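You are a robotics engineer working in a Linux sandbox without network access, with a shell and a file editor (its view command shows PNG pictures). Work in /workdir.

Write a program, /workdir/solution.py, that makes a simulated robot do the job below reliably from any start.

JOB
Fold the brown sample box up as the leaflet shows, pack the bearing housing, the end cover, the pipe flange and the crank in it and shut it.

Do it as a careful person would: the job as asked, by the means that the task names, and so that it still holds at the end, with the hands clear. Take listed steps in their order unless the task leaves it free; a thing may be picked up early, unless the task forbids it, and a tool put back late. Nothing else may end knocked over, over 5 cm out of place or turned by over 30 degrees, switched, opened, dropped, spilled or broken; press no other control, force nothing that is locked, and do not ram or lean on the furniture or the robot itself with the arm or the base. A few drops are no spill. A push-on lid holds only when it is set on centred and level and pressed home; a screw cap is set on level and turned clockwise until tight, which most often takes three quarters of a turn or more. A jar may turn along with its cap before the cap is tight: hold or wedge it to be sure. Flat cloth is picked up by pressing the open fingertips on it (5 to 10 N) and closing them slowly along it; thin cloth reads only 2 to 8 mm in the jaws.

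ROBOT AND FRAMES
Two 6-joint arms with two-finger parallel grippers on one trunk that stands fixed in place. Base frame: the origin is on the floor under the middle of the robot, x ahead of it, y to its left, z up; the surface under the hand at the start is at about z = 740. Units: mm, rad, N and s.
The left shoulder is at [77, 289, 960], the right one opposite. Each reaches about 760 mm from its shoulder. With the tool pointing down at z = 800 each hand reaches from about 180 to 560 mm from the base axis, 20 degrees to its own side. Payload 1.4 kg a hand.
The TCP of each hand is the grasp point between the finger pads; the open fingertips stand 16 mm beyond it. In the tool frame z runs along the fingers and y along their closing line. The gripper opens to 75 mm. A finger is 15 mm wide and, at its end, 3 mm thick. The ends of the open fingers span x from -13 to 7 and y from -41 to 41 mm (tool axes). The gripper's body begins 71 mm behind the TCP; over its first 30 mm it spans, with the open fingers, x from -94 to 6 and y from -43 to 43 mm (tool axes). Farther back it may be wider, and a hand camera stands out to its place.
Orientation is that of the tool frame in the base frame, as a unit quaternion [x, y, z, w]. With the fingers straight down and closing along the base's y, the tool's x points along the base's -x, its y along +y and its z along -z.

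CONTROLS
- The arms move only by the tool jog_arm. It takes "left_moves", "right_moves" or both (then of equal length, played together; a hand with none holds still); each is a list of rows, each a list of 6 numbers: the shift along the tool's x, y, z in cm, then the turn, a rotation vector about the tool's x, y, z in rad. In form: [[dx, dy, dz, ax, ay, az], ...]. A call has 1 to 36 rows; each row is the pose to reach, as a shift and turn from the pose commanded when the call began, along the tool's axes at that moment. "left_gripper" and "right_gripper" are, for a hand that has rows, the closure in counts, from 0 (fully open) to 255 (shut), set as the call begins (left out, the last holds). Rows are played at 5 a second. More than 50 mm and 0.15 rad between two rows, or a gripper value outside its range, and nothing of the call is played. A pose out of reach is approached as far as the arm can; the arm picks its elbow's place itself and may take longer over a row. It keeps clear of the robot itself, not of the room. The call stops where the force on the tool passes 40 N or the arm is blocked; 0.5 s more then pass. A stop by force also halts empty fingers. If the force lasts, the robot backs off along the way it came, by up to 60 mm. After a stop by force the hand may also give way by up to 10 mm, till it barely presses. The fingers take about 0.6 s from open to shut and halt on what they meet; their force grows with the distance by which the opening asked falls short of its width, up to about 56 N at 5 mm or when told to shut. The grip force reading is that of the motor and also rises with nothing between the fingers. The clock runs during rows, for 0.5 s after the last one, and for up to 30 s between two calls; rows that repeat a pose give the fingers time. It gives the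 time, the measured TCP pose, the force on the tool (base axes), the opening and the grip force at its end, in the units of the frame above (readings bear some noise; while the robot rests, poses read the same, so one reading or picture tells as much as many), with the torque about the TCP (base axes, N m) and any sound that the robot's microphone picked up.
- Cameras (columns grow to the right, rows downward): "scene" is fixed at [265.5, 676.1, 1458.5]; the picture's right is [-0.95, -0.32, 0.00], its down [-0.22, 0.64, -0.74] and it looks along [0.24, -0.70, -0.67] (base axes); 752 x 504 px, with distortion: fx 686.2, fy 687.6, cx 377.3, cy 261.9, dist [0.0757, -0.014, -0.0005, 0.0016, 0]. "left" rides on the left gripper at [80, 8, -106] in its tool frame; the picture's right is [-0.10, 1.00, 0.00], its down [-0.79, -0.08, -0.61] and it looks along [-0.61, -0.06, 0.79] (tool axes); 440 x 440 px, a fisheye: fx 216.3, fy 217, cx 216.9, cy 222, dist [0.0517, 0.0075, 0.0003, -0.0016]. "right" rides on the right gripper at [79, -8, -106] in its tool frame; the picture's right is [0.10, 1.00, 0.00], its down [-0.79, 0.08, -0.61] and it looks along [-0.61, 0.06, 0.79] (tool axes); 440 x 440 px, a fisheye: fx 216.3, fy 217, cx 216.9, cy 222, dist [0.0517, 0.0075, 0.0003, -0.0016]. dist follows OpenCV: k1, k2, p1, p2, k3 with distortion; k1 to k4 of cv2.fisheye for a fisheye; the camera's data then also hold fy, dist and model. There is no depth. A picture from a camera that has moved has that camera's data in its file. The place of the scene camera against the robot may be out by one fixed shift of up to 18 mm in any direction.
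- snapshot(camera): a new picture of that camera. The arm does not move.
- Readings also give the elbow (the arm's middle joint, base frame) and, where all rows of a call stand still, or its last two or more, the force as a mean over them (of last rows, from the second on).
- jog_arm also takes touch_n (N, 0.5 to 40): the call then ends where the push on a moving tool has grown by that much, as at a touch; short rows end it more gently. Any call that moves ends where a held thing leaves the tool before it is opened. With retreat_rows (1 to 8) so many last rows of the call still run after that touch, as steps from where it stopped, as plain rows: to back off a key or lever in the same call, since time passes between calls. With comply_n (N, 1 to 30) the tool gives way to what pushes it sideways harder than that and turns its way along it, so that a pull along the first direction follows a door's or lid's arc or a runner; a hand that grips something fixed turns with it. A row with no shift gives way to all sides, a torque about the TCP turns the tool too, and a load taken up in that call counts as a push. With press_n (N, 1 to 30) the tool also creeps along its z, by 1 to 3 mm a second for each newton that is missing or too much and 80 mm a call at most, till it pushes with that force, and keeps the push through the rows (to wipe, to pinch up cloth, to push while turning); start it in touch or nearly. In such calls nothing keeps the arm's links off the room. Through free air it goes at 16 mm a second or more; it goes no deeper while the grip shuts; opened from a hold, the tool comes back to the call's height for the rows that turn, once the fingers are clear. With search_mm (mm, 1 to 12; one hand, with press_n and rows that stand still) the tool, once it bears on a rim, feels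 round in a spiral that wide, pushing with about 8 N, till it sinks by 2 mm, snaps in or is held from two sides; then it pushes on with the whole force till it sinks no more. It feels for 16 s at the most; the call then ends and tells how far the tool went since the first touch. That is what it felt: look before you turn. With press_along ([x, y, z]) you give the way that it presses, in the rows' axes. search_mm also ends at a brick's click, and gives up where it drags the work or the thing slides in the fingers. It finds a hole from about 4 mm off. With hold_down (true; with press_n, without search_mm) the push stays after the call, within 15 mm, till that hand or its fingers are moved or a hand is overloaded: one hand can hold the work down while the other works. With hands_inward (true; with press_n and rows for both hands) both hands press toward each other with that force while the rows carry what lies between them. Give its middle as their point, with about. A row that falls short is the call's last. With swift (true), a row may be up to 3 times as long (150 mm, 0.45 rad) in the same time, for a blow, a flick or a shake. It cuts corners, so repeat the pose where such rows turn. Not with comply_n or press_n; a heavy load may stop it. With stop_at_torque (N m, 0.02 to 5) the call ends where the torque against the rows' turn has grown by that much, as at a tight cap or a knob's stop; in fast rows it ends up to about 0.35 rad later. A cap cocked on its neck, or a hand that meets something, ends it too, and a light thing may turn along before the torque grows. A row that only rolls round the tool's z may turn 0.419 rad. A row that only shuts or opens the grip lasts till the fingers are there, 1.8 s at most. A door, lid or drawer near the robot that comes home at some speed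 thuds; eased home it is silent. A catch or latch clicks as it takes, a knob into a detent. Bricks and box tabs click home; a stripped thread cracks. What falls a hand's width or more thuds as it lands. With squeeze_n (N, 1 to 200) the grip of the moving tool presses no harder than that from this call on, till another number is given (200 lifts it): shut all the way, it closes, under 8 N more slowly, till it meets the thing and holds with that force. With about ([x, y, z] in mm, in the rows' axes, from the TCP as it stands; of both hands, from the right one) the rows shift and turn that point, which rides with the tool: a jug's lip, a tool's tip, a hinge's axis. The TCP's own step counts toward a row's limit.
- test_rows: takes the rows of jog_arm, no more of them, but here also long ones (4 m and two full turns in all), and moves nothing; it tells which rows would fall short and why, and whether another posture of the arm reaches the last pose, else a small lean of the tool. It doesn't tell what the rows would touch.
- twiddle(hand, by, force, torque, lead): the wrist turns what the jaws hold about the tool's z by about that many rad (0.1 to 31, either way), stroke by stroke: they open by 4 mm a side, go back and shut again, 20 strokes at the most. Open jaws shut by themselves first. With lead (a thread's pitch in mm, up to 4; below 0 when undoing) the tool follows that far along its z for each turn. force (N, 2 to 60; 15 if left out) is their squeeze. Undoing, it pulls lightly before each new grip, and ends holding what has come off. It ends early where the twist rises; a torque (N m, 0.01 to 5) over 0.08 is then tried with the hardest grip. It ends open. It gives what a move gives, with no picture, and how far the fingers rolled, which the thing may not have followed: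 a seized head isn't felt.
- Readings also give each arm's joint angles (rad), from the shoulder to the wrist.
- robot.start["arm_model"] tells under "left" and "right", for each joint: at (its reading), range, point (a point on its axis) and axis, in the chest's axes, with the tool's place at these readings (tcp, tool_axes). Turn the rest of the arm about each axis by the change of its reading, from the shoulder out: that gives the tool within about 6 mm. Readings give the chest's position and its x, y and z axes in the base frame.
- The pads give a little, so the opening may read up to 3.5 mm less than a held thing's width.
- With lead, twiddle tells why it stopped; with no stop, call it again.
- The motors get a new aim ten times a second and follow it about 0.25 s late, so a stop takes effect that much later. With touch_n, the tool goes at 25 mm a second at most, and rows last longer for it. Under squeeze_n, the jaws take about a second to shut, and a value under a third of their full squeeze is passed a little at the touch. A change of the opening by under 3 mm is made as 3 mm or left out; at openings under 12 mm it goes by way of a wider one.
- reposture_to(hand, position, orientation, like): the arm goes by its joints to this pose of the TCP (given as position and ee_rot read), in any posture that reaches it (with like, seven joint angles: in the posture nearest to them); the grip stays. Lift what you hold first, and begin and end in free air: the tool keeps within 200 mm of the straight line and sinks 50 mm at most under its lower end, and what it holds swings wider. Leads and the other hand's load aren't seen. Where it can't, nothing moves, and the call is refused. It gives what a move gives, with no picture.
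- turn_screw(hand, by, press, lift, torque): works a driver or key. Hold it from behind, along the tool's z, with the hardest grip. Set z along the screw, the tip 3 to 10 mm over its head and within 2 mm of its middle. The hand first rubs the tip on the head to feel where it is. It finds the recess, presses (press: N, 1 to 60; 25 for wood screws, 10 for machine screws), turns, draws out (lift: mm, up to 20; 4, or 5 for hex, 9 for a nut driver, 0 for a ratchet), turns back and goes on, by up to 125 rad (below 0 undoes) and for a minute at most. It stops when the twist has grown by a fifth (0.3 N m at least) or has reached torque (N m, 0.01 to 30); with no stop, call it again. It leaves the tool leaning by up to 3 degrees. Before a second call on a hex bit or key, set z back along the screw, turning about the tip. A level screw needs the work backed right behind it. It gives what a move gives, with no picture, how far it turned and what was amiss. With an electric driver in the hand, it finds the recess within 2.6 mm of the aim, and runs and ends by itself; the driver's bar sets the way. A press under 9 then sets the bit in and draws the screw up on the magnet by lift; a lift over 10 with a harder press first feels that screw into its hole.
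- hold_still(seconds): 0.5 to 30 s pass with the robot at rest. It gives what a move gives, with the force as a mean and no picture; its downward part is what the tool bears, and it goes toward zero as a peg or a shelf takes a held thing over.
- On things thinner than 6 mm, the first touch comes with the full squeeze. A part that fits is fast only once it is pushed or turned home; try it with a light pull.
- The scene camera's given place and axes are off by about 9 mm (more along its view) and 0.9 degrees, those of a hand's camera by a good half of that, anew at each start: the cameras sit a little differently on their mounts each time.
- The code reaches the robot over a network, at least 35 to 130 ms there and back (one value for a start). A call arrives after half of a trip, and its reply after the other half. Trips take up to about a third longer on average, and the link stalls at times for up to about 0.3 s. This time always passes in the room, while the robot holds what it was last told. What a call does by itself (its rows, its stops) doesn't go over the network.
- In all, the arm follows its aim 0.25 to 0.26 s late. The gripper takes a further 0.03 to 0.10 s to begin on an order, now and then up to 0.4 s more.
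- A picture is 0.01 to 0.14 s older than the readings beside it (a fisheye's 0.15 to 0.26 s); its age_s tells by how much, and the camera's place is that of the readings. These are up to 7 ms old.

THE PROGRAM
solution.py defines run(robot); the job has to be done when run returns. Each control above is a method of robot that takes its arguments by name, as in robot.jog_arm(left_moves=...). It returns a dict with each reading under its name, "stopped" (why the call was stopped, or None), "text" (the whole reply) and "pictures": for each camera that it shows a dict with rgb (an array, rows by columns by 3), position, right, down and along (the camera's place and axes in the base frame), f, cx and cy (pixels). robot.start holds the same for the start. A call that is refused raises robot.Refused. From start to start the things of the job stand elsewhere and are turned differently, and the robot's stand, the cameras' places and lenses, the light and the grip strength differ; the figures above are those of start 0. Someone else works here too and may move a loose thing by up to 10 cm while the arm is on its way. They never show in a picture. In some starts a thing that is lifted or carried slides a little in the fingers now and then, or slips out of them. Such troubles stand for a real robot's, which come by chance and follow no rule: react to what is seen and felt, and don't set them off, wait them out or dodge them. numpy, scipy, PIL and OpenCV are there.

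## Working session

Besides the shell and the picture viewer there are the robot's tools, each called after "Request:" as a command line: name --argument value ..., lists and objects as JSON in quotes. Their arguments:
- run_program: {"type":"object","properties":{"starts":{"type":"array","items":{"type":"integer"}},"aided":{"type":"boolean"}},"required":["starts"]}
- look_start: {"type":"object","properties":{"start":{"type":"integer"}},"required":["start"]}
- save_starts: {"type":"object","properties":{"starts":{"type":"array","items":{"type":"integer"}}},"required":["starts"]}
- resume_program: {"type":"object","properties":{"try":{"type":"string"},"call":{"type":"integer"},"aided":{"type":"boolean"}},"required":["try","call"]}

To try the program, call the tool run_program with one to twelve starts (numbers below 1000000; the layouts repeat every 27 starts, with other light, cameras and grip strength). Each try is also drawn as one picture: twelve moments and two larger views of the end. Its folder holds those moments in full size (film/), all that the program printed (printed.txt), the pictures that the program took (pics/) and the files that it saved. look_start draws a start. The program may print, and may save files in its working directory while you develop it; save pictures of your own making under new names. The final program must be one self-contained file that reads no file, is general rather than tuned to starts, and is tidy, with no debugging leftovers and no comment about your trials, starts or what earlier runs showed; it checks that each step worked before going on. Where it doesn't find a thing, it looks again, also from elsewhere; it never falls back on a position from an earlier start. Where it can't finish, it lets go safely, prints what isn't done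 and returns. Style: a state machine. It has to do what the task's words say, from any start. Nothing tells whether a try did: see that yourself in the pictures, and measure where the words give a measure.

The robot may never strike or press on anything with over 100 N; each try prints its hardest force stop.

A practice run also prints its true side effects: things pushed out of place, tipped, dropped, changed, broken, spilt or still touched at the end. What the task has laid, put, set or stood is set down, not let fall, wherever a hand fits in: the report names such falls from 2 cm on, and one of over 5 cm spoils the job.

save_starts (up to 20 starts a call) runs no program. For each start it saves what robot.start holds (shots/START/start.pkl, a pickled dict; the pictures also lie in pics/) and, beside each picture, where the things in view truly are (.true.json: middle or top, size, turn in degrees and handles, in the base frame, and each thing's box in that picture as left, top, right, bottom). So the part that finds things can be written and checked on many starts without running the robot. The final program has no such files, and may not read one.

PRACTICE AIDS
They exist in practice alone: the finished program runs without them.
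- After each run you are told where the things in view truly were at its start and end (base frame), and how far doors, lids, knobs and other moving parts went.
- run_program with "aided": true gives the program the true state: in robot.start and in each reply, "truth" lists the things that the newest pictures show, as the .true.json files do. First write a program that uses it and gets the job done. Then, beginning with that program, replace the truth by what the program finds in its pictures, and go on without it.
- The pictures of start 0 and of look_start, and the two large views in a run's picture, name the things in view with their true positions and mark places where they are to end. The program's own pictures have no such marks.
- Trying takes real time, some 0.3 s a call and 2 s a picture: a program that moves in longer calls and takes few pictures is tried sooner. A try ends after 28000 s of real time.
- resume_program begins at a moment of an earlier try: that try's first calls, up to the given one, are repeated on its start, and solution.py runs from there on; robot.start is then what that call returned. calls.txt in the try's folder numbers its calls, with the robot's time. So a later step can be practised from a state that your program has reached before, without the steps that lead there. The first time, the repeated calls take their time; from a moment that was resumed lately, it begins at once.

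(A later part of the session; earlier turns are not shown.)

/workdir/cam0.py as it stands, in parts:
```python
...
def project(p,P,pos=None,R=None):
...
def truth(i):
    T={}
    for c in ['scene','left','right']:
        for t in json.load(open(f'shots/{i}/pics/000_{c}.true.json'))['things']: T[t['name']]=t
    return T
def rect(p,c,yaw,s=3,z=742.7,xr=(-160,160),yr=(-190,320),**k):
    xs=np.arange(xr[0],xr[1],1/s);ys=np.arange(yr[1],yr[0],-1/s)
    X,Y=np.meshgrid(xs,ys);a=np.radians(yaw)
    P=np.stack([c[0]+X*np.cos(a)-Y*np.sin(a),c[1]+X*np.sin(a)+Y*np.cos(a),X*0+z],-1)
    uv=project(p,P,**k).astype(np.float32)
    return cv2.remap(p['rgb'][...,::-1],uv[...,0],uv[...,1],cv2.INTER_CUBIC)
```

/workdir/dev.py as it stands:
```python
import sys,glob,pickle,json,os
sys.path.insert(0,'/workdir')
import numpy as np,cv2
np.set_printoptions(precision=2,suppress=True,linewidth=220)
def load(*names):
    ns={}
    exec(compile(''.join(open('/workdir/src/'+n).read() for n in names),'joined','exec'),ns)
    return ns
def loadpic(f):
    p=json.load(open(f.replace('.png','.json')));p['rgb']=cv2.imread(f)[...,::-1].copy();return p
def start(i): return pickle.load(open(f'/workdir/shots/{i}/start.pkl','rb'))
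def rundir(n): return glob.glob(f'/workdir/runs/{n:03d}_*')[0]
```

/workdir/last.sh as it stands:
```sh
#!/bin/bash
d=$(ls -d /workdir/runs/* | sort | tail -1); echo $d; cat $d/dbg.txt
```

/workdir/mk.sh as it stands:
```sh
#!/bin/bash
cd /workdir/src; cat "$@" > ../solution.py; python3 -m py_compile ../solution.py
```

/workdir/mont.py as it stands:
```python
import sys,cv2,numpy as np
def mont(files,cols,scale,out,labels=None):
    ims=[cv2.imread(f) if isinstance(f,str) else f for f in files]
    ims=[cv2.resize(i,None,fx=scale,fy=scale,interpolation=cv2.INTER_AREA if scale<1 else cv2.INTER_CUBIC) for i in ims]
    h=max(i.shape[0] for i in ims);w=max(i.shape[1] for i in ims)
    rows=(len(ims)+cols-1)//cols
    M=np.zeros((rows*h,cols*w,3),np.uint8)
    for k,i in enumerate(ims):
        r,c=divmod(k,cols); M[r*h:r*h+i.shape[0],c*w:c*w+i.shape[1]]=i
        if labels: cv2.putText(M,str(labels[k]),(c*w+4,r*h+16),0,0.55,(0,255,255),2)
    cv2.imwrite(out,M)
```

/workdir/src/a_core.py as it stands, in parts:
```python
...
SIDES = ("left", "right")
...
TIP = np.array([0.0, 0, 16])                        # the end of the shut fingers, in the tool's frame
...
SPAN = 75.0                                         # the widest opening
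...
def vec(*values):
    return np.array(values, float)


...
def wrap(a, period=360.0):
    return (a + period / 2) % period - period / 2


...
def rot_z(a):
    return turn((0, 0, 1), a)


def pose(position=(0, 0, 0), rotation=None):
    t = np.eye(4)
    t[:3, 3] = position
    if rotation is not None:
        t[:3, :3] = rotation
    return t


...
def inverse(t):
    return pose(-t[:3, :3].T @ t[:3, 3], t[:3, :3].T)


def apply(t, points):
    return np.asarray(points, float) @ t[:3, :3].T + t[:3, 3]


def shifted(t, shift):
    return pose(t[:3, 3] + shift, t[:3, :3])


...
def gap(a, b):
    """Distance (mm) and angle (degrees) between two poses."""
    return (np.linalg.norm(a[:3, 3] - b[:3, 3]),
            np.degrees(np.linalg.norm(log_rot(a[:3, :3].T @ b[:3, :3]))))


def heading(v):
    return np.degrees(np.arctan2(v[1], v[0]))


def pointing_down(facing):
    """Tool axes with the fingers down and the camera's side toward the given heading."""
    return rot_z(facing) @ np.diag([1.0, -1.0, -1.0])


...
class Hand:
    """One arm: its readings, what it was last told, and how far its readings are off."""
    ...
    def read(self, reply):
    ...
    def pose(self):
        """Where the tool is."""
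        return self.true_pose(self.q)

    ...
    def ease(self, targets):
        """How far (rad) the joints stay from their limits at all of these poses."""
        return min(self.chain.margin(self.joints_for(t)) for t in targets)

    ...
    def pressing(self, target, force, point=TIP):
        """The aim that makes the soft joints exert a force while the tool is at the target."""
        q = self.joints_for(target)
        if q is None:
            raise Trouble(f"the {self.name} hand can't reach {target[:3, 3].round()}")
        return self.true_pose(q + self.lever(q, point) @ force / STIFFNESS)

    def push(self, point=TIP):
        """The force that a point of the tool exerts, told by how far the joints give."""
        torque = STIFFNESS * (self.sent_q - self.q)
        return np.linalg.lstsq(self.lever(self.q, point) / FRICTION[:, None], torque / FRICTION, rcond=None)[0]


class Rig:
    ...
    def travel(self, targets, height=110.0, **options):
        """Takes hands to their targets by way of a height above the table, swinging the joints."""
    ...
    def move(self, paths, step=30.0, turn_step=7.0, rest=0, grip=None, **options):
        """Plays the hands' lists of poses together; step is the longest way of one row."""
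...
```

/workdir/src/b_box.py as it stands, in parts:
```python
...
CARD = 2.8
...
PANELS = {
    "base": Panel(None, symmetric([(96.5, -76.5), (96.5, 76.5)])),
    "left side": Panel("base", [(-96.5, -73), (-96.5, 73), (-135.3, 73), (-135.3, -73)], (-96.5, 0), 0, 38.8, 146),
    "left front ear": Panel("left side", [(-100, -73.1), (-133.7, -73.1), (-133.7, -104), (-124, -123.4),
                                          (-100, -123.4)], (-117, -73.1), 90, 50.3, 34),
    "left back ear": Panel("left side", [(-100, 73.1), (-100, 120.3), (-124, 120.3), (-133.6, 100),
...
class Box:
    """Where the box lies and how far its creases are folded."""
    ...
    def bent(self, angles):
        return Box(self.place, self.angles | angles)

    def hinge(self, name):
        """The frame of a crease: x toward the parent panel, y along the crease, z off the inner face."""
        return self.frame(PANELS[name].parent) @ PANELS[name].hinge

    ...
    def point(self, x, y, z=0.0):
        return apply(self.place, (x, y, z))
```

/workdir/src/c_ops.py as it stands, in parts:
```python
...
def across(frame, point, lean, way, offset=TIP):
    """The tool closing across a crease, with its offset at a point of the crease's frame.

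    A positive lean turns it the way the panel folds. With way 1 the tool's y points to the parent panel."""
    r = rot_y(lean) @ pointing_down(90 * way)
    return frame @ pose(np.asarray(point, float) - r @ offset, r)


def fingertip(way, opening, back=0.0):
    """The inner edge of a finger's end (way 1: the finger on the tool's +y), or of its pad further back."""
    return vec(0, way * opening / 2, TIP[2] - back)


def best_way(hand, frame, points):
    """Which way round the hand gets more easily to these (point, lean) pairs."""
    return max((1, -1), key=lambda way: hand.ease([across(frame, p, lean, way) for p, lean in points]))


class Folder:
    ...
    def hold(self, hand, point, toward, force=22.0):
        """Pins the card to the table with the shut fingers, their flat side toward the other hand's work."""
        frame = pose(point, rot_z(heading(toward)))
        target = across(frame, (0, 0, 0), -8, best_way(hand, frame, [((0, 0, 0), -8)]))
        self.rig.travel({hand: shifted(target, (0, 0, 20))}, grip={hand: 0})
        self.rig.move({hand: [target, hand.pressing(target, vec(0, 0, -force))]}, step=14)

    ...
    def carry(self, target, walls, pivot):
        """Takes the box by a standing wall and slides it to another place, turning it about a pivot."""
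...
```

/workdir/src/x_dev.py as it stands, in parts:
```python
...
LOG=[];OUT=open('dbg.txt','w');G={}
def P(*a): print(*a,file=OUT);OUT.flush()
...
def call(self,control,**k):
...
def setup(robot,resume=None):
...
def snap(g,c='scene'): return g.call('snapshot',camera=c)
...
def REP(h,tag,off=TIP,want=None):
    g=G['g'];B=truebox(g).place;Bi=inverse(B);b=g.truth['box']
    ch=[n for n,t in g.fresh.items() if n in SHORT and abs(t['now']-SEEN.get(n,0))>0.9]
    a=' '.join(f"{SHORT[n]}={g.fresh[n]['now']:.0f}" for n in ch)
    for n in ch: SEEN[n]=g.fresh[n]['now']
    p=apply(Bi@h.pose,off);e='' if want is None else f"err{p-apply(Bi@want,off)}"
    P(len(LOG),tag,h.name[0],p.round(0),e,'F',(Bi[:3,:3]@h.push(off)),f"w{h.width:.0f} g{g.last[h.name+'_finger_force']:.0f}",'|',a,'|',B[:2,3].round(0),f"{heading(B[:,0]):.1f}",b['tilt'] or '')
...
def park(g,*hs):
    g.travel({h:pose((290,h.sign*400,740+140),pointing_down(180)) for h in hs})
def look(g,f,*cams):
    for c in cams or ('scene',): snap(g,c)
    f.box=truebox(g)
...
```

```bash
cd /workdir && ./last.sh
```

```text
/workdir/runs/040_start3
goto 61.72679023488961 2.0522604280718006
carry left 13
180 carried l [-97.  -1.  28.]  F [-0.1  0.2 -0.6] w2 g22 | LS=90 LB=88 I=97 T=82 F=89 RB=79 RS=90 | [ 381. -105.] -1.0 
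182 released l [-97.  -2.  51.]  F [-0.2 -0.2  1.2] w26 g0 |  | [ 381. -105.] -1.2 
goto 1.3897802762853522 1.1498701961372075
189 pinched l [  2. 272.  -2.]  F [ -0.1   1.8 -20.4] w40 g14 |  | [ 382. -103.] -1.1 
191 rolled l [  2. 254.   3.]  F [  0.5   1.8 -15.4] w10 g0 | FL=10 | [ 382. -100.] -1.0 
193 lifted l [  1. 274.  41.]  F [ 0.2 -0.1  0.8] w52 g0 |  | [ 382. -101.] -0.7 
199 pinched l [  2. 272.  -2.]  F [ -0.1   2.  -20.3] w41 g11 |  | [382. -98.] -0.7 
201 rolled l [  1. 260.   2.]  F [  0.3   1.5 -15. ] w9 g0 | FL=21 | [ 383. -100.] -0.8 
203 lifted l [ -2. 280.  41.]  F [ 0.1 -0.2  0.9] w52 g0 |  | [ 383. -101.] -0.7 
209 pinched l [  1. 271.  -2.]  F [  0.1   2.  -20.3] w39 g14 |  | [383. -99.] -0.7 
211 rolled l [  0. 269.   7.]  F [  0.4   1.2 -16.3] w26 g15 | FL=58 | [ 383. -105.] -0.7 
213 lifted l [ -2. 281.  42.]  F [ 0.2 -0.1  0.5] w50 g0 | FL=31 | [ 383. -105.] -1.1 
223 crush 17 l [ -1. 239.   5.]  F [-0.5 -2.5 -9.5] w24 g0 | FL=172 | [ 383. -106.] -0.9 
224 crush 20 l [ -1. 238.   4.]  F [ -0.1  -6.4 -17.7] w24 g0 |  | [ 383. -106.] -0.9 
225 crush 23 l [ -1. 239.   3.]  F [ -0.1  -7.9 -21.3] w24 g0 |  | [ 383. -106.] -0.9 
226 peak [158.] l [ -2. 238.   3.]  F [  0.   -7.7 -21. ] w24 g0 |  | [ 383. -106.] -1.1 
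227 swept l [ -2. 263.  64.]  F [0.1 0.8 1.3] w24 g0 | FL=102 | [ 383. -106.] -1.1 
goto 188.7253361795913 90.57499299491803
carry right 7
235 carried r [-97.  -2.  25.]  F [-0.1 -0.1 -0. ] w3 g22 |  | [491. -94.] 44.6 
237 released r [-97.  -3.  50.]  F [-0.1  0.4  1.8] w26 g0 |  | [491. -93.] 44.8 
goto 101.15662137162045 45.37415531087861
carry right 11
243 carried r [-96.  27.  27.]  F [-0.1  0.  -0.4] w2 g22 |  | [531. -19.] 81.4 
245 released r [-98.  29.  50.]  F [ 0.2 -0.3  1.3] w26 g0 |  | [531. -19.] 81.4 
goto 19.374883528558183 8.611502384579948
carry right 6
251 carried r [-96.  30.  25.]  F [ 0.3 -0.1 -0. ] w2 g22 |  | [533. -14.] 84.5 
253 released r [-96.  34.  45.]  F [ 0.2 -0.6  2.7] w26 g0 |  | [533. -14.] 84.5 
goto 14.15626391112094 5.480375832820915
carry right 1
259 carried r [-96.  29.  28.]  F [-0.1  0.6 -0.3] w2 g22 |  | [533. -14.] 84.5 
261 released r [-96.  30.  53.]  F [ 0.2 -0.3  0.7] w26 g0 |  | [533. -14.] 84.5 
267 pinched l [105. 197.  -2.]  F [  2.   -0.1 -20.3] w40 g14 |  | [533. -12.] 84.4 
269 rolled l [ 87. 198.   3.]  F [  2.2  -0.7 -15.7] w9 g0 | RW=11 | [533. -12.] 84.3 
271 lifted l [108. 198.  41.]  F [-0.1 -0.2  0.9] w50 g0 |  | [533. -12.] 84.3 
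277 pinched l [104. 196.  -2.]  F [  2.1  -0.  -20.2] w40 g10 |  | [533. -10.] 84.2 
279 rolled l [104. 197.   8.]  F [  1.1  -0.4 -16.4] w27 g8 | RW=44 | [535. -13.] 85.3 
281 lifted l [116. 198.  41.]  F [-0.1 -0.3  0.9] w50 g0 | RW=24 | [535. -14.] 85.2 
293 crush 17 l [ 74. 197.   8.]  F [-2.7  0.3 -9.6] w24 g0 | RW=163 | [535. -14.] 85.2 
294 crush 20 l [ 73. 198.   4.]  F [ -5.4   0.1 -15.9] w24 g0 | RW=172 | [535. -14.] 85.2 
295 crush 23 l [ 72. 198.   3.]  F [ -7.6   0.  -20.9] w24 g0 |  | [535. -14.] 85.2 
296 peak [158.] l [ 73. 198.   3.]  F [ -7.6   0.  -20.9] w24 g0 |  | [535. -14.] 85.3 
297 swept l [ 98. 199.  61.]  F [ 0.4 -0.3  1.3] w24 g0 | RW=102 | [535. -14.] 85.3 
306 pinched r [-105.  198.   -0.]  F [ -1.8  -0.3 -21.5] w40 g10 |  | [533. -17.] 85.8 
308 rolled r [-97. 199.   5.]  F [ -1.   -0.4 -16. ] w9 g0 | LW=14 | [536. -16.] 85.9 
310 lifted r [-113.  199.   39.]  F [ 0.  -0.1  2. ] w50 g0 |  | [536. -16.] 85.2 
316 pinched r [-105.  198.   -1.]  F [ -1.9  -0.2 -21.1] w40 g8 |  | [536. -17.] 85.5 
318 rolled r [-103.  199.    9.]  F [ -1.3  -0.4 -17.1] w27 g8 | LW=51 | [538. -15.] 84.7 
320 lifted r [-115.  197.   40.]  F [-0.1  0.1  1.8] w50 g0 | LW=27 | [538. -15.] 84.3 
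332 crush 17 r [-72. 196.   5.]  F [ 1.1  0.3 -8. ] w24 g0 | LW=172 | [537. -14.] 84.4 
333 crush 20 r [-72. 196.   4.]  F [  6.5  -0.  -18.1] w24 g0 |  | [537. -14.] 84.4 
334 crush 23 r [-72. 196.   4.]  F [  8.2  -0.1 -21.7] w24 g0 |  | [537. -14.] 84.4 
335 peak [158.] r [-72. 196.   4.]  F [  8.2  -0.1 -21.8] w24 g0 |  | [537. -14.] 84.4 
336 swept r [-99. 198.  59.]  F [-1.2  0.1  2.4] w24 g0 | LW=102 | [537. -14.] 84.3 
```

```bash
cd /workdir
cat > st1.py <<'E'
from dev import *
ns=load('a_core.py','b_box.py','c_ops.py');globals().update({k:v for k,v in ns.items() if not k.startswith('__')})
st=start(3);H={n:Hand(n,st) for n in SIDES};L,R=H['left'],H['right']
def E(h,f):
    try: return h.ease(f())
    except Trouble: return -1
def lift_e(h,box,name,along=0):
    fr=box.hinge(name);w=PANELS[name].width
    def ps(way):
        f=fingertip(way,w)
        return [h.pressing(across(fr,(4,along,1.4),l,way,f),vec(0,0,-21),f) for l in (-4,32)]+[across(fr,(4,along,60),0,way,f)]
    return max(E(h,lambda:ps(way)) for way in (1,-1))
def sweep_e(h,box,name,along=0,lean=-30,w=None):
    fr=box.hinge(name);w=w or PANELS[name].width
    def ps(way):
        f=fingertip(-way,24)
        return [across(fr,(-w-10,along,30),lean,way,f),across(fr,(-w-10,along,0),lean,way,f),h.pressing(across(fr,(0,along,w-8),lean,way,f),fr[:3,0]*6,f),h.pressing(across(fr,(22,along,8),lean,way,f),vec(0,0,-12),f)]
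    return max(E(h,lambda:ps(way)) for way in (1,-1))
def hold_e(h,point,toward):
    fr=pose(point,rot_z(heading(toward)))
    return max(E(h,lambda:[across(fr,(0,0,50),-8,way),h.pressing(across(fr,(0,0,0),-8,way),vec(0,0,-22))]) for way in (1,-1))
def op(h,box,name,hp,along=0,lean=-30):
    o=R if h is L else L
    return min(lift_e(h,box,name,along),sweep_e(h,box,name,along,lean),hold_e(o,box.point(*hp,CARD),-box.hinge(name)[:3,0]))
if __name__=='__main__':
  for yaw in (20,35,50,65):
    print('yaw',yaw,'rows lid y; cols lid x 340,370,400; LW(r) RW(l) flap(l)')
    for Y in (90,50,10,-30):
        row=[]
        for X in (340,370,400):
            r=rot_z(yaw);box=Box(pose(vec(X,Y,740)-r@vec(0,187,0),r))
            row.append(''.join(f'{100*e:5.0f}' for e in (op(R,box,'left wing',(68,190)),op(L,box,'right wing',(-68,190)),op(L,box,'flap',(0,138)))))
        print(f'{Y:5d}',' | '.join(row))
E
time python3 st1.py
```

```text
yaw 20 rows lid y; cols lid x 340,370,400; LW(r) RW(l) flap(l)
   90   -21   -8   53 |   -14  -27   42 |    -7 -100   23
   50    33  -17   55 |    18 -100   50 |    -1 -100   40
   10    35  -25   47 |    20 -100   38 |   -35 -100   25
  -30    21 -100   33 |   -46 -100   20 |   -42 -100    4
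yaw 35 rows lid y; cols lid x 340,370,400; LW(r) RW(l) flap(l)
   90    14    3   30 |    10  -27   18 |  -100  -26  -97
   50    33   -1   32 |    28  -37   38 |    16  -35   19
   10    43  -49   37 |    34  -46   37 |    16  -43   30
  -30    27  -58   34 |    20  -55   25 |   -68 -100   12
yaw 50 rows lid y; cols lid x 340,370,400; LW(r) RW(l) flap(l)
   90    19   33   11 |     1   19  -96 |  -100   -5  -92
   50    36   35   19 |    26   20   19 |    14  -60  -85
   10    27   35   34 |    38   19   36 |    32  -70   18
  -30    20   34   35 |    31   14   25 |    22  -80    8
yaw 65 rows lid y; cols lid x 340,370,400; LW(r) RW(l) flap(l)
   90    22   59  -73 |    11   49  -68 |  -100   38  -64
   50    36   63   21 |    26   54  -62 |    20   42  -58
   10    44   65   37 |    41   57   22 |    30   44  -51
  -30    40   59   33 |    52   51   20 |    43   41   17
real	0m11.339s
user	0m10.330s
sys	0m0.260s
```

View /workdir/v/m1.png

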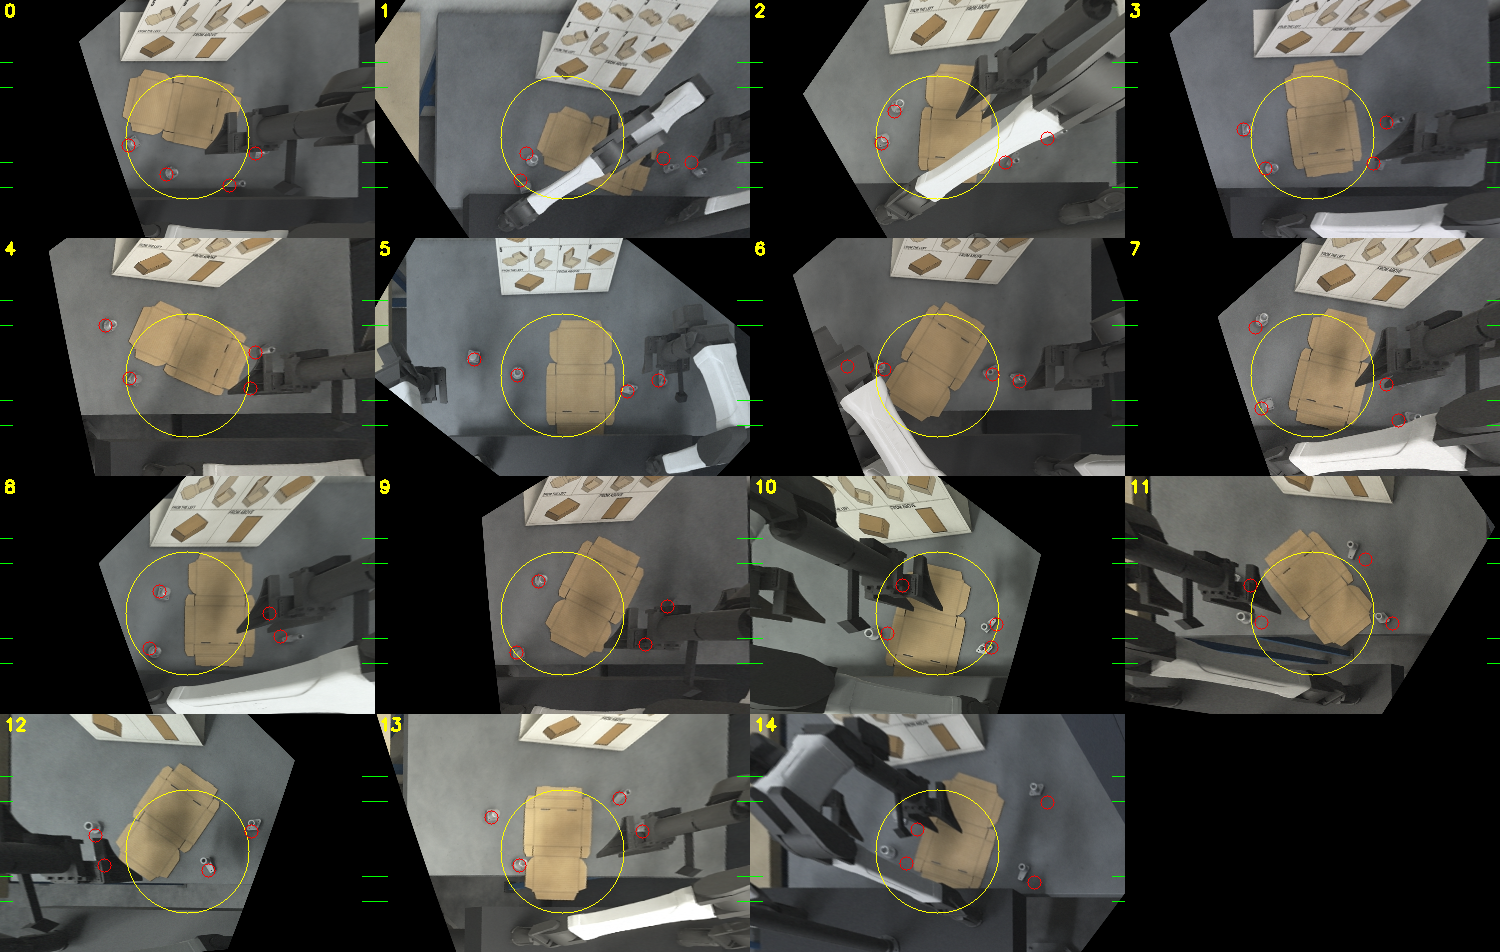

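```bash
cd /workdir && python3 - <<'E'
from dev import *
from mont import *
best={}
for f in glob.glob('shots/*/pics/*.true.json'):
    if 'scene' in f: continue
    for t in json.load(open(f))['things']:
        if 'box' in t and 'brown' not in t['name'] and 'leaf' not in t['name']:
            l,tp,r,b=t['box']
            if min(l,tp)>40 and max(r,b)<400: best.setdefault(t['name'],[]).append(((r-l)*(b-tp),f,t))
ims=[];lab=[]
for n,v in best.items():
    v.sort(key=lambda a:-a[0]);print(n,len(v),{tuple(a[2]['size']) for a in v})
    for _,f,t in v[:12:2]:
        im=cv2.imread(f.replace('.true.json','.png'));l,tp,r,b=t['box'];cx,cy=(l+r)//2,(tp+b)//2
        ims.append(im[cy-36:cy+36,cx-36:cx+36]);lab.append(f.split('/')[1]+' '+str(t['yaw']))
mont(ims,6,3,'v/a.png',lab)
E
```

```text
pipe flange 34 {(65.0, 43.0, 24.0)}
crank 34 {(63.0, 30.0, 23.0)}
bearing housing 40 {(48.0, 48.0, 23.0)}
end cover 40 {(45.0, 45.0, 22.0)}
```

View /workdir/v/a.png

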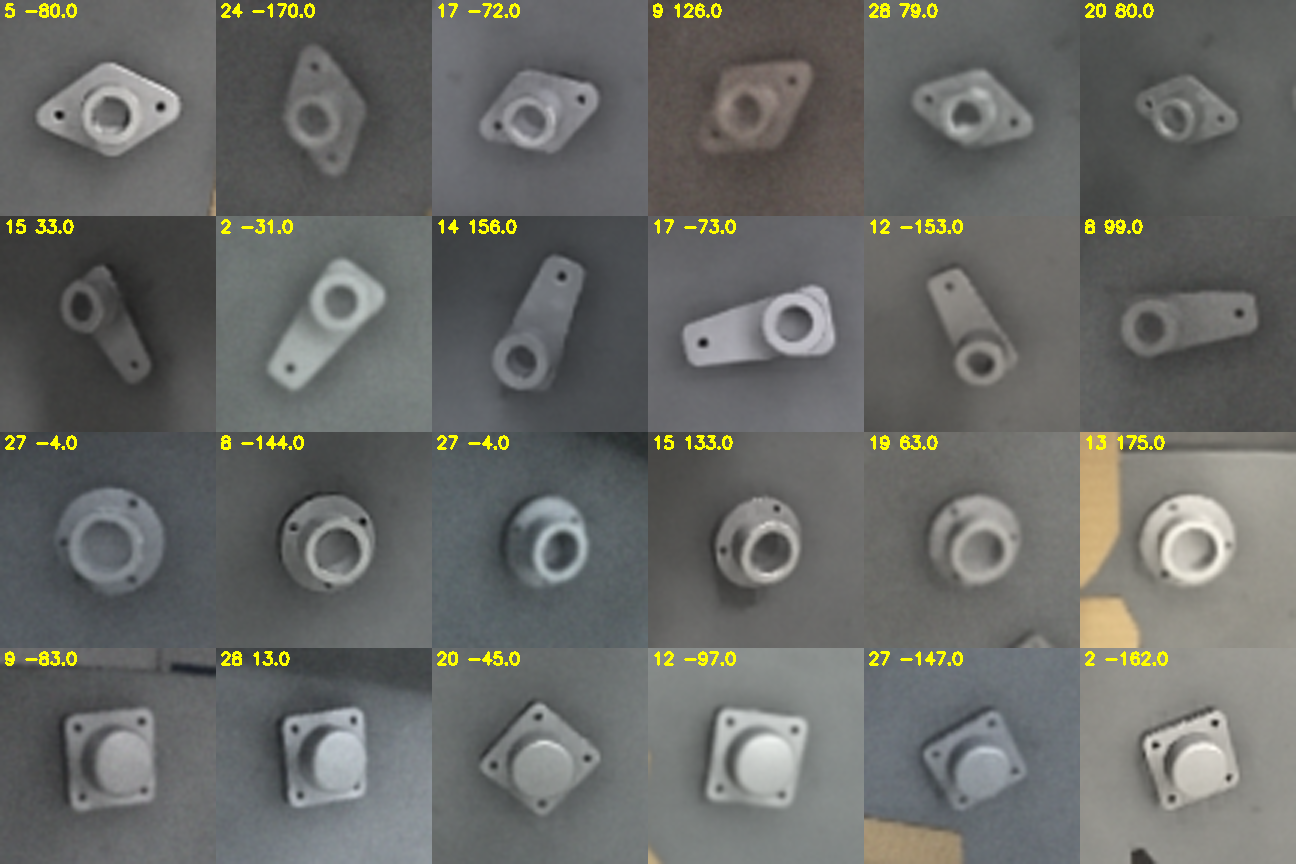

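```bash
cd /workdir && cat cam0.py fit0.py && cat kin2.py | head -80
```

```text
import numpy as np,cv2,pickle,json
from scipy.spatial.transform import Rotation as Rot
def project(p,P,pos=None,R=None):
    if R is None: R=np.array([p['right'],p['down'],p['along']])
    if pos is None: pos=np.array(p['position'])
    Q=(np.asarray(P,float)-pos)@R.T
    d=p['dist']
    if p['model']=='fisheye':
        r=np.hypot(Q[...,0],Q[...,1])+1e-9; th=np.arctan2(r,Q[...,2]); t2=th*th
        s=th*(1+t2*(d[0]+t2*(d[1]+t2*(d[2]+t2*d[3]))))/r
        x,y=Q[...,0]*s,Q[...,1]*s
    else:
        a,b=Q[...,0]/Q[...,2],Q[...,1]/Q[...,2]; r2=a*a+b*b
        k=1+r2*(d[0]+r2*(d[1]+r2*d[4]))
        x=a*k+2*d[2]*a*b+d[3]*(r2+2*a*a); y=b*k+d[2]*(r2+2*b*b)+2*d[3]*a*b
    return np.stack([p['f']*x+p['cx'],p['fy']*y+p['cy']],-1)
def truth(i):
    T={}
    for c in ['scene','left','right']:
        for t in json.load(open(f'shots/{i}/pics/000_{c}.true.json'))['things']: T[t['name']]=t
    return T
def rect(p,c,yaw,s=3,z=742.7,xr=(-160,160),yr=(-190,320),**k):
    xs=np.arange(xr[0],xr[1],1/s);ys=np.arange(yr[1],yr[0],-1/s)
    X,Y=np.meshgrid(xs,ys);a=np.radians(yaw)
    P=np.stack([c[0]+X*np.cos(a)-Y*np.sin(a),c[1]+X*np.sin(a)+Y*np.cos(a),X*0+z],-1)
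    uv=project(p,P,**k).astype(np.float32)
    return cv2.remap(p['rgb'][...,::-1],uv[...,0],uv[...,1],cv2.INTER_CUBIC)
from cam0 import *
from scipy.optimize import least_squares
from scipy.ndimage import map_coordinates,gaussian_filter
import glob,os
np.set_printoptions(precision=1,suppress=True,linewidth=200)
HALF=[(0,291),(77,291),(88.5,259),(93,259),(93,252),(123.5,240),(123.5,159),(117,144),(107,130),(93,121.5),None,(99.5,120),(126,120),(134,103),(134,74),None,(135.5,73),(135.5,-73),None,(134,-74),(134,-106),(126,-124),(99.5,-124),None,(93.5,-125),(92,-159),(71,-159),None,(70,-162),(38,-162),None,(36,-159),(0,-159)]
def samples(H=HALF,step=5):
    P=[];N=[];I=[]
    for k,(a,b) in enumerate(zip(H,H[1:])):
        if a is None or b is None: continue
        a,b=np.array(a,float),np.array(b,float);L=np.linalg.norm(b-a)
        if L<9: continue
        t=(b-a)/L;n=np.array([-t[1],t[0]])
        for s in np.linspace(3,L-3,max(2,int(L/step))):
            for m in(1,-1):
                P.append((a+s*t)*[m,1]);N.append(n*[m,1]);I.append(k)
    return np.array(P),np.array(N),np.array(I)
def loadpic(f):
    p=json.load(open(f.replace('.png','.json')));p['rgb']=cv2.imread(f)[...,::-1].copy();return p
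def fitcam(p,c,yaw,H=HALF,th=2.8):
    P,N,I=samples(H);Rb=Rot.from_euler('z',yaw,degrees=True).as_matrix()
    R0=np.array([p['right'],p['down'],p['along']])@Rb;u,_,v=np.linalg.svd(R0);R0=u@v
    t0=Rb.T@(np.array(p['position'])-[c[0],c[1],740])
    rgb=p['rgb'].astype(float);br=rgb[...,0]-rgb[...,2];lum=rgb.mean(-1)
    x=np.zeros(6)
    def cam(x): return t0+x[:3],R0@Rot.from_rotvec(x[3:]/200).as_matrix().T
    for W in [24,16,10,6,4,3,3]:
        t,R=cam(x)
        z=np.where(((t[:2]-P)*N).sum(1)>0,0.0,th)
        z=z*0+th
        Q=np.c_[P,z];uv=project(p,Q,t,R)
        T=np.c_[-N[:,1],N[:,0],0*z];d=project(p,Q+T,t,R)-uv;d/=np.linalg.norm(d,axis=1)[:,None]
        n=np.c_[d[:,1],-d[:,0]];n*=np.sign(((project(p,Q+np.c_[N,0*z],t,R)-uv)*n).sum(1))[:,None]
        s=np.arange(-W-3,W+3.01,0.25);S=uv[:,None]+s[None,:,None]*n[:,None]
        B=map_coordinates(br,[S[...,1],S[...,0]],order=1);Lm=map_coordinates(lum,[S[...,1],S[...,0]],order=1)
        B=gaussian_filter(B,(0,2));G=B[:,:-8]-B[:,8:];G[:,:8]=0;G[:,-8:]=0
        k=G.argmax(1);i=np.arange(len(k));kk=np.clip(k+4,12,len(s)-13)
        ok=(G[i,k]>12)&(Lm[i,kk+12]>62)&(B[i,kk+12]<12)
        off=s[k+4];tgt=uv+off[:,None]*n
        def res(x):
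            t,R=cam(x);return np.r_[((project(p,Q[ok],t,R)-tgt[ok])*n[ok]).sum(1),x*0.02]
        x=least_squares(res,x,loss='cauchy',f_scale=max(0.4,W/8)).x
    t,R=cam(x);r=res(x)[:-6]
    scale=np.abs(((project(p,Q+np.c_[N,0*z],t,R)-uv)*n).sum(1))
    return dict(pos=Rb@t+[c[0],c[1],740],R=R@Rb.T,r=r,I=I[ok],rmm=-r/np.maximum(scale[ok],.2),P=P[ok],N=N[ok],facing=(((t[:2]-P)*N).sum(1)/t[2])[ok],sc=scale[ok])
if __name__=='__main__':
    out=[];c=(411.3,-25.2);yaw=-82.6;ims=[]
    for f in sorted(glob.glob('runs/004_start3/pics/*.png')):
        p=loadpic(f);F=fitcam(p,c,yaw);R0=np.array([p['right'],p['down'],p['along']])
        print(f[-13:],len(F['r']),np.median(abs(F['r'])).round(2),F['pos']-p['position'],np.degrees(Rot.from_matrix(F['R'].T@R0).as_rotvec()))
        out.append((f,F))
        im=rect(p,c,yaw,s=3,pos=F['pos'],R=F['R']).astype(float)
        if 'scene' not in f: ims.append(im)
    pickle.dump(out,open('v/fit.pkl','wb'))
    A=np.array(ims);w=(A.mean(-1)>62)[...,None]*1.0
    M=(A*w).sum(0)/np.maximum(w.sum(0),1)
    cv2.imwrite('v/avg.png',M)
from kin0 import *
L=pickle.load(open('runs/004_start3/log.pkl','rb'));F=dict(pickle.load(open('v/fit.pkl','rb')))
def se3(x):
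    T=np.eye(4);T[:3,:3]=rv(np.radians(x[3:]));T[:3,3]=x[:3];return T
cal={}
for h in('left','right'):
    m=s0['arm_model'][h];fs=[f for f in F if h in f][1:]
    es=[(i,e) for i,e in enumerate(L) if e['name']=='snapshot' and e['args']['camera']==h]
    D=[]
    for f,(i,e) in zip(fs,es):
        if '017' in f: continue
        p=loadpic(f);q=e['q'][h][J];M=e['meas'][h]
        C=np.eye(4);u,_,v=np.linalg.svd(np.array([p['right'],p['down'],p['along']]).T);C[:3,:3]=u@v;C[:3,3]=p['position']
        X=np.linalg.inv(M)@C
        Ct=np.eye(4);Ct[:3,:3]=F[f]['R'].T;Ct[:3,3]=F[f]['pos'];Tt=Ct@np.linalg.inv(X)
        T,ax,pt=fk(m,q,True)
        com=T[:3,3]+T[:3,:3]@[-40,0,-120];g=np.einsum('ij,ij->i',np.cross(com-pt,[0,0,-1]),ax)
        D.append((q,Tt,g,np.sign(q-L[i-2]['q'][h][J]),M@np.linalg.inv(T)))
    et=[e for e in L if e['n']==(40 if h=='left' else 88)][0]
    for name,use in[('no base',['mv']),('base',['mv','base']),('base+touch',['mv','base','touch'])]:
        def res(x,pr=False):
            out=[];B=se3(np.r_[x[12:15]*('base' in use),0,0,0])
            for q,Tt,g,mv,E in D:
                dq=x[:6]+x[15:21]*mv
                T=B@E@fk(m,q+np.radians(dq))@se3(x[6:12])
                out.append(np.r_[T[:3,3]-Tt[:3,3],100*Rot.from_matrix(T[:3,:3]@Tt[:3,:3].T).as_rotvec()])
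            out=np.array(out)
            tz=(B@fk(m,et['q'][h][J]+np.radians(x[:6]))@[0,0,16,1])[2]-742.8
            if pr: return out,tz
            return np.r_[out.ravel(),x[:6]/4,x[6:9]/5,x[9:12]/0.7,x[12:15]/10,x[15:21]/0.3,tz*2*('touch' in use)]
        x=least_squares(res,np.zeros(21)).x;r,tz=res(x,True)
        np.set_printoptions(precision=2)
        print(h,name,'rms',r.std(0),'touch',round(tz,1),'\n   off',x[:6],'mount',x[6:12],'base',x[12:15],'mv',x[15:])
    cal[h]=dict(off=x[:6].round(2).tolist(),mount=x[6:12].round(2).tolist(),base=x[12:15].round(2).tolist())
print(cal)
```

```bash
cd /workdir && python3 - <<'E'
from dev import *
from mont import *
from cam0 import *
best={}
for f in glob.glob('shots/*/pics/*.true.json'):
    if 'scene' in f: continue
    for t in json.load(open(f))['things']:
        if 'box' in t and 'brown' not in t['name'] and 'leaf' not in t['name']:
            l,tp,r,b=t['box']
            if min(l,tp)>40 and max(r,b)<400: best.setdefault(t['name'],[]).append(((r-l)*(b-tp),f,t))
ims=[];lab=[]
for n,v in best.items():
    v.sort(key=lambda a:-a[0])
    for _,f,t in v[:5]:
        p=loadpic(f.replace('.true.json','.png'));l,tp,r,b=t['box']
        c=np.array(t['centre']);uv=project(p,c);p['cx']+=(l+r)/2-uv[0];p['cy']+=(tp+b)/2-uv[1]
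        im=rect(p,c,t['yaw'],s=3,z=745,xr=(-45,45),yr=(-35,35)).astype(float);m=np.median(im)
        im=np.clip((im-m)*2.2+110,0,255).astype(np.uint8)
        for k in range(-40,41,10): im[0:6,135+3*k]=(0,255,255)
        ims.append(im);d=np.array(p['position'])-c;a=np.radians(t['yaw']);lab.append(f"{f.split('/')[1]} {(d[0]*np.cos(a)+d[1]*np.sin(a))/d[2]:.2f} {(-d[0]*np.sin(a)+d[1]*np.cos(a))/d[2]:.2f}")
mont(ims,5,1,'v/a.png',lab)
E
```

```text
(no output)
```

View /workdir/v/a.png

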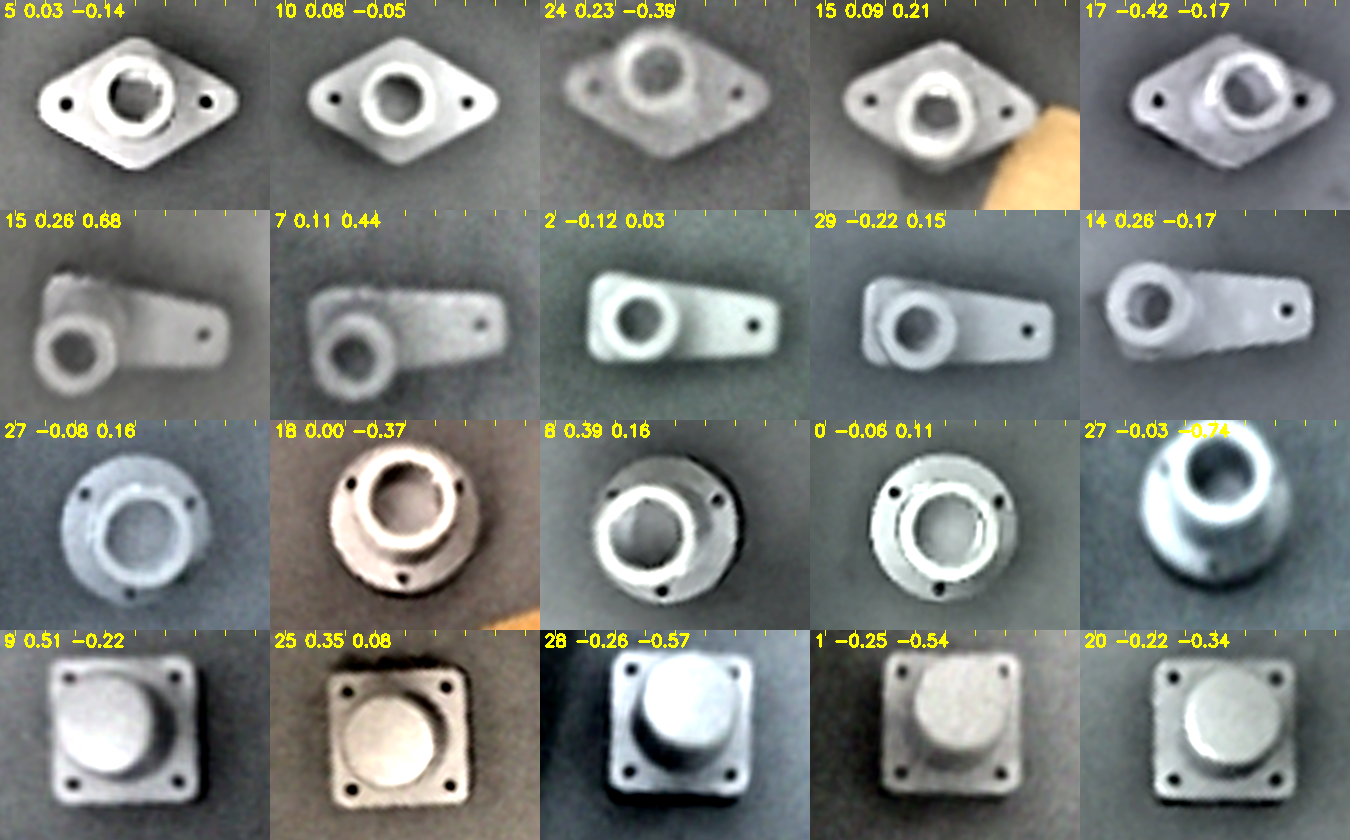

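```bash
cd /workdir
python3 - <<'E'
s=open('src/c_ops.py').read()
s+='''
    def pull_up(self, hand, slope=42.0):
        """Takes the lid by its standing flap and lifts it, so that it stays off the table."""
        rig, box = self.rig, self.box
        frame = box.hinge("back wall")
        spots = [apply(inverse(frame) @ box.bent({"back wall": 0.7 * s, "lid": 0.38 * s}).leaf("flap"), (-16, 0, 0))
                 for s in np.linspace(0, slope, 8)]
        leans = np.linspace(5, 33, 8)
        way = best_way(hand, frame, list(zip(spots, leans))[::7])
        path = [across(frame, p, lean, way, TIP / 2) for p, lean in zip(spots, leans)]
        rig.travel({hand: path[0] @ pose((0, 0, -35))}, grip={hand: 36}, squeeze_n=200)
        rig.move({hand: path[0]}, step=12)
        rig.move({hand: path[0]}, grip={hand: 0}, squeeze_n=15, rest=3)
        REP(hand, 'gripped')
        rig.move({hand: path}, step=20)
        rig.call("hold_still", seconds=3)
        REP(hand, 'pulled')
        rig.move({hand: path[:2:-1]}, step=20)
        REP(hand, 'lowered')
        rig.move({hand: path[3]}, grip={hand: 50}, squeeze_n=200)
        rig.move({hand: path[3] @ pose((0, 0, -45))}, step=15)
        REP(hand, 'released')

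    def push_lid(self, hand, stages, lean=(-30.0, -30.0), along=0.0, depth=18.0):
        """Gets a finger behind the end of the lid and pushes it through these (back wall, lid) angles."""
        rig, box = self.rig, self.box
        frame = box.hinge("back wall")
        local = inverse(frame)
        begin = vec(box.angles["back wall"] - 4, box.angles["lid"])
        keys = np.array([begin] + [s for s in stages if sum(s) > begin.sum()])
        slopes = keys.sum(1)
        poses = []
        for slope in np.arange(slopes[0], slopes[-1] + 1, 2):
            back, lid = (np.interp(slope, slopes, k) for k in keys.T)
            tilt = np.interp(slope, (100, 180), lean)
            on_edge = slope < 90 + tilt
            leaf = local @ box.bent({"back wall": back, "lid": lid}).leaf("lid")
            point = apply(leaf, (-PANELS["lid"].width + (0 if on_edge else depth), along, -CARD / 2))
            poses.append((point, tilt, depth * on_edge))
        way = best_way(hand, frame, [p[:2] for p in poses[::8]])
        path = [across(frame, p, tilt, way, fingertip(-way, SPAN, back)) for p, tilt, back in poses]
        outside = shifted(path[0], -15 * frame[:3, 0])
        rig.travel({hand: shifted(outside, (0, 0, 50))}, grip={hand: SPAN}, height=200)
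        rig.move({hand: [outside, path[0]]}, step=15)
        for i in range(0, len(path), 8):
            rig.move({hand: path[i:i + 9:2]}, step=15)
            snap(rig)
            REP(hand, f'lid {slopes[0]+2*i+16:.0f}', fingertip(-way, SPAN))
        return path, fingertip(-way, SPAN)
'''
open('src/c_ops.py','w').write(s)
E
cat > src/e1.py <<'E'
def goto(g,f,x,y,yaw,walls,pivot=(0,0)):
    t=pose((x,y,740),rot_z(yaw))
    for k in range(4):
        look(g,f);d,a=gap(f.box.place,t);P('goto',d,a)
        if d<12 and a<5: break
        f.carry(t,walls,pivot);park(g,g.left,g.right)
def pack(g,f,h,name,slot,boss=0,sym=180):
    t=g.truth[name];T=pose((*t['centre'][:2],740),rot_z(t['yaw']));opts=[]
    for k in range(0,360,sym):
        S=f.box.place@pose((*slot,CARD),rot_z(k))
        for fa in range(0,360,15):
            G=pose((boss,0,26),pointing_down(fa));opts.append((h.ease([T@G,shifted(S@G,(0,0,60))])-0.001*abs(wrap(heading((S@G)[:,0])-150*h.sign)),T@G,S@G))
    _,a,b=max(opts,key=lambda o:o[0])
    g.travel({h:shifted(a,(0,0,40))},grip={h:60},height=200,squeeze_n=200);g.move({h:a},step=12)
    g.move({h:a},grip={h:0},squeeze_n=25,rest=3);w=h.width;h.load=name
    g.move({h:shifted(a,(0,0,60))},step=20);r=g.call('hold_still',seconds=0.6);P(name,'w',w,h.width,h.push(),h.force)
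    g.travel({h:shifted(b,(0,0,55))},height=200);g.move({h:[shifted(b,(0,0,6)),shifted(b,(0,0,-4))]},step=10);h.load=None
    REP(h,'set');g.move({h:h.aim},grip={h:w+14},squeeze_n=200);g.move({h:shifted(b,(0,0,60))},step=15)
def experiment(robot):
    g=setup(robot,(40,340));L,R=g.left,g.right;f=Folder(g,None)
    W=('left side','right side','front wall')
    goto(g,f,375,-50,0,W,(0,150))
    f.hold(R,f.box.point(0,-35,CARD),f.box.place[:3,1],12)
    f.pull_up(L);look(g,f)
    path,fi=f.push_lid(L,[(30,17),(90,22)]);g.call('hold_still',seconds=4);REP(L,'peak')
    g.move({L:path[:len(path)//3:-3]},step=15);g.move({L:shifted(L.aim,(0,30,40))})
    g.travel({h:pose((290,h.sign*400,740+140),pointing_down(180)) for h in (L,R)},height=200);look(g,f,'scene','left','right');REP(L,'raised')
    pack(g,f,L,'bearing housing',(42,28));pack(g,f,L,'end cover',(-42,28),sym=90)
    g.travel({L:pose((290,400,740+140),pointing_down(180))},height=200);look(g,f)
    pack(g,f,R,'pipe flange',(42,-28));pack(g,f,R,'crank',(-42,-28),-15)
    park(g,R);look(g,f,'scene','left','right');P('packed',len(LOG))
    path,fi=f.push_lid(L,[(88,18),(90,90)],lean=(-30,-12),along=25)
    for F in (4,8,14):
        g.move({L:L.pressing(path[-1],vec(0,0,-F),fi)},step=8,rest=2);snap(g);REP(L,f'press {F}',fi)
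    g.call('hold_still',seconds=5)
    g.move({L:shifted(path[-1],(0,0,60))},step=8);snap(g);REP(L,'off')
    g.travel({L:pose((290,400,740+140),pointing_down(180))},height=200);g.call('hold_still',seconds=5);look(g,f,'scene','left','right');REP(L,'end')
E
./mk.sh a_core.py b_box.py c_ops.py x_dev.py e1.py; tail -1 runs/040_start3/calls.txt
```

```text
340 594.0 s snapshot
```

Request:
resume_program --try "040_start3" --call 340 --aided true

```text
start 3: the program ran to its end; ended at 670 s after 43 calls; force stops 0; side effects: sb is still touched; sb lid is still touched; picture: runs/041_start3/film.png
truly, at the start (base frame, mm): brown sample box middle [411.0, -25.0, 741.0], turned -83.0 degrees; bearing housing middle [277.0, 190.0, 751.0], turned -87.0 degrees; brown sample box inside top [413.0, -25.0, 743.0], turned -83.0 degrees; end cover middle [433.0, 278.0, 751.0], turned 3.0 degrees; pipe flange middle [459.0, -294.0, 752.0], turned -11.0 degrees; crank middle [296.0, -242.0, 751.0], turned 163.0 degrees; brown sample box right front ear middle [330.0, -153.0, 741.0], turned to 0.0 degrees (shut 90.0, open 0.0); brown sample box wall top middle [293.0, -40.0, 741.0], turned to 0.0 degrees (shut 90.0, open 0.0); brown sample box inner wall middle [271.0, -43.0, 741.0], turned to 0.0 degrees (shut 90.0, open 0.0); brown sample box front wall middle [316.0, -38.0, 741.0], turned to -0.0 degrees (shut 90.0, open 0.0); brown sample box right side middle [426.0, -140.0, 741.0], turned to 0.0 degrees (shut 90.0, open 0.0); brown sample box left front ear middle [299.0, 77.0, 741.0], turned to 0.0 degrees (shut 90.0, open 0.0); brown sample box left side middle [396.0, 90.0, 741.0], turned to 0.0 degrees (shut 90.0, open 0.0); brown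 sample box right back ear middle [521.0, -127.0, 741.0], turned to 0.0 degrees (shut 90.0, open 0.0); brown sample box back wall middle [507.0, -12.0, 741.0], turned to -0.0 degrees (shut 90.0, open 0.0); brown sample box left back ear middle [491.0, 102.0, 741.0], turned to 0.0 degrees (shut 90.0, open 0.0)
truly, at the end (base frame, mm): brown sample box middle [378.0, -52.0, 741.0], turned -1.0 degrees; bearing housing middle [258.0, 198.0, 751.0], turned -90.0 degrees; brown sample box inside top [378.0, -50.0, 743.0], turned -1.0 degrees; end cover middle [433.0, 278.0, 751.0], turned 3.0 degrees; pipe flange middle [459.0, -294.0, 752.0], turned -11.0 degrees; crank middle [296.0, -242.0, 751.0], turned 163.0 degrees; brown sample box lid flap middle [379.0, -16.0, 918.0], turned to 91.0 degrees (shut 90.0, open 0.0); brown sample box inner wall middle [377.0, -121.0, 762.0], turned to 96.9 degrees (shut 90.0, open 0.0); brown sample box front wall middle [377.0, -129.0, 761.0], turned to 89.3 degrees (shut 90.0, open 0.0); brown sample box wall top middle [377.0, -125.0, 781.0], turned to 82.0 degrees (shut 90.0, open 0.0); brown sample box left front ear middle [305.0, -124.0, 761.0], turned to 89.5 degrees (shut 90.0, open 0.0); brown sample box lid middle [379.0, 12.0, 851.0], turned to 10.8 degrees (shut 90.0, open 0.0); brown sample box right side middle [475.0, -53.0, 761.0], turned to 88.2 degrees (shut 90.0, open 0.0); brown sample box left side middle [282.0, -51.0, 761.0], turned to 90.2 degrees (shut 90.0, open 0.0); brown sample box back wall middle [379.0, 25.0, 761.0], turned to 89.7 degrees (shut 90.0, open 0.0); brown sample box left lid wing middle [290.0, -1.0, 851.0], turned to 102.2 degrees (shut 90.0, open 0.0)
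truly, parts that move: brown sample box right front ear turns from 90 (shut) to 0 (open) degrees: 0 at the start, 0 to 0 on the way, 0 at the end; brown sample box wall top turns from 90 (shut) to 0 (open) degrees: 0 at the start, 0 to 82 on the way, 82 at the end; brown sample box inner wall turns from 90 (shut) to 0 (open) degrees: 0 at the start, 0 to 97 on the way, 96.9 at the end; brown sample box front wall turns from 90 (shut) to 0 (open) degrees: -0 at the start, -0 to 89.3 on the way, 89.3 at the end; brown sample box right side turns from 90 (shut) to 0 (open) degrees: 0 at the start, 0 to 90 on the way, 88.2 at the end; brown sample box left front ear turns from 90 (shut) to 0 (open) degrees: 0 at the start, 0 to 89.5 on the way, 89.5 at the end; brown sample box left side turns from 90 (shut) to 0 (open) degrees: 0 at the start, 0 to 90.4 on the way, 90.2 at the end; brown sample box right back ear turns from 90 (shut) to 0 (open) degrees: 0 at the start, 0 to 79.2 on the way, 78.8 at the end
```

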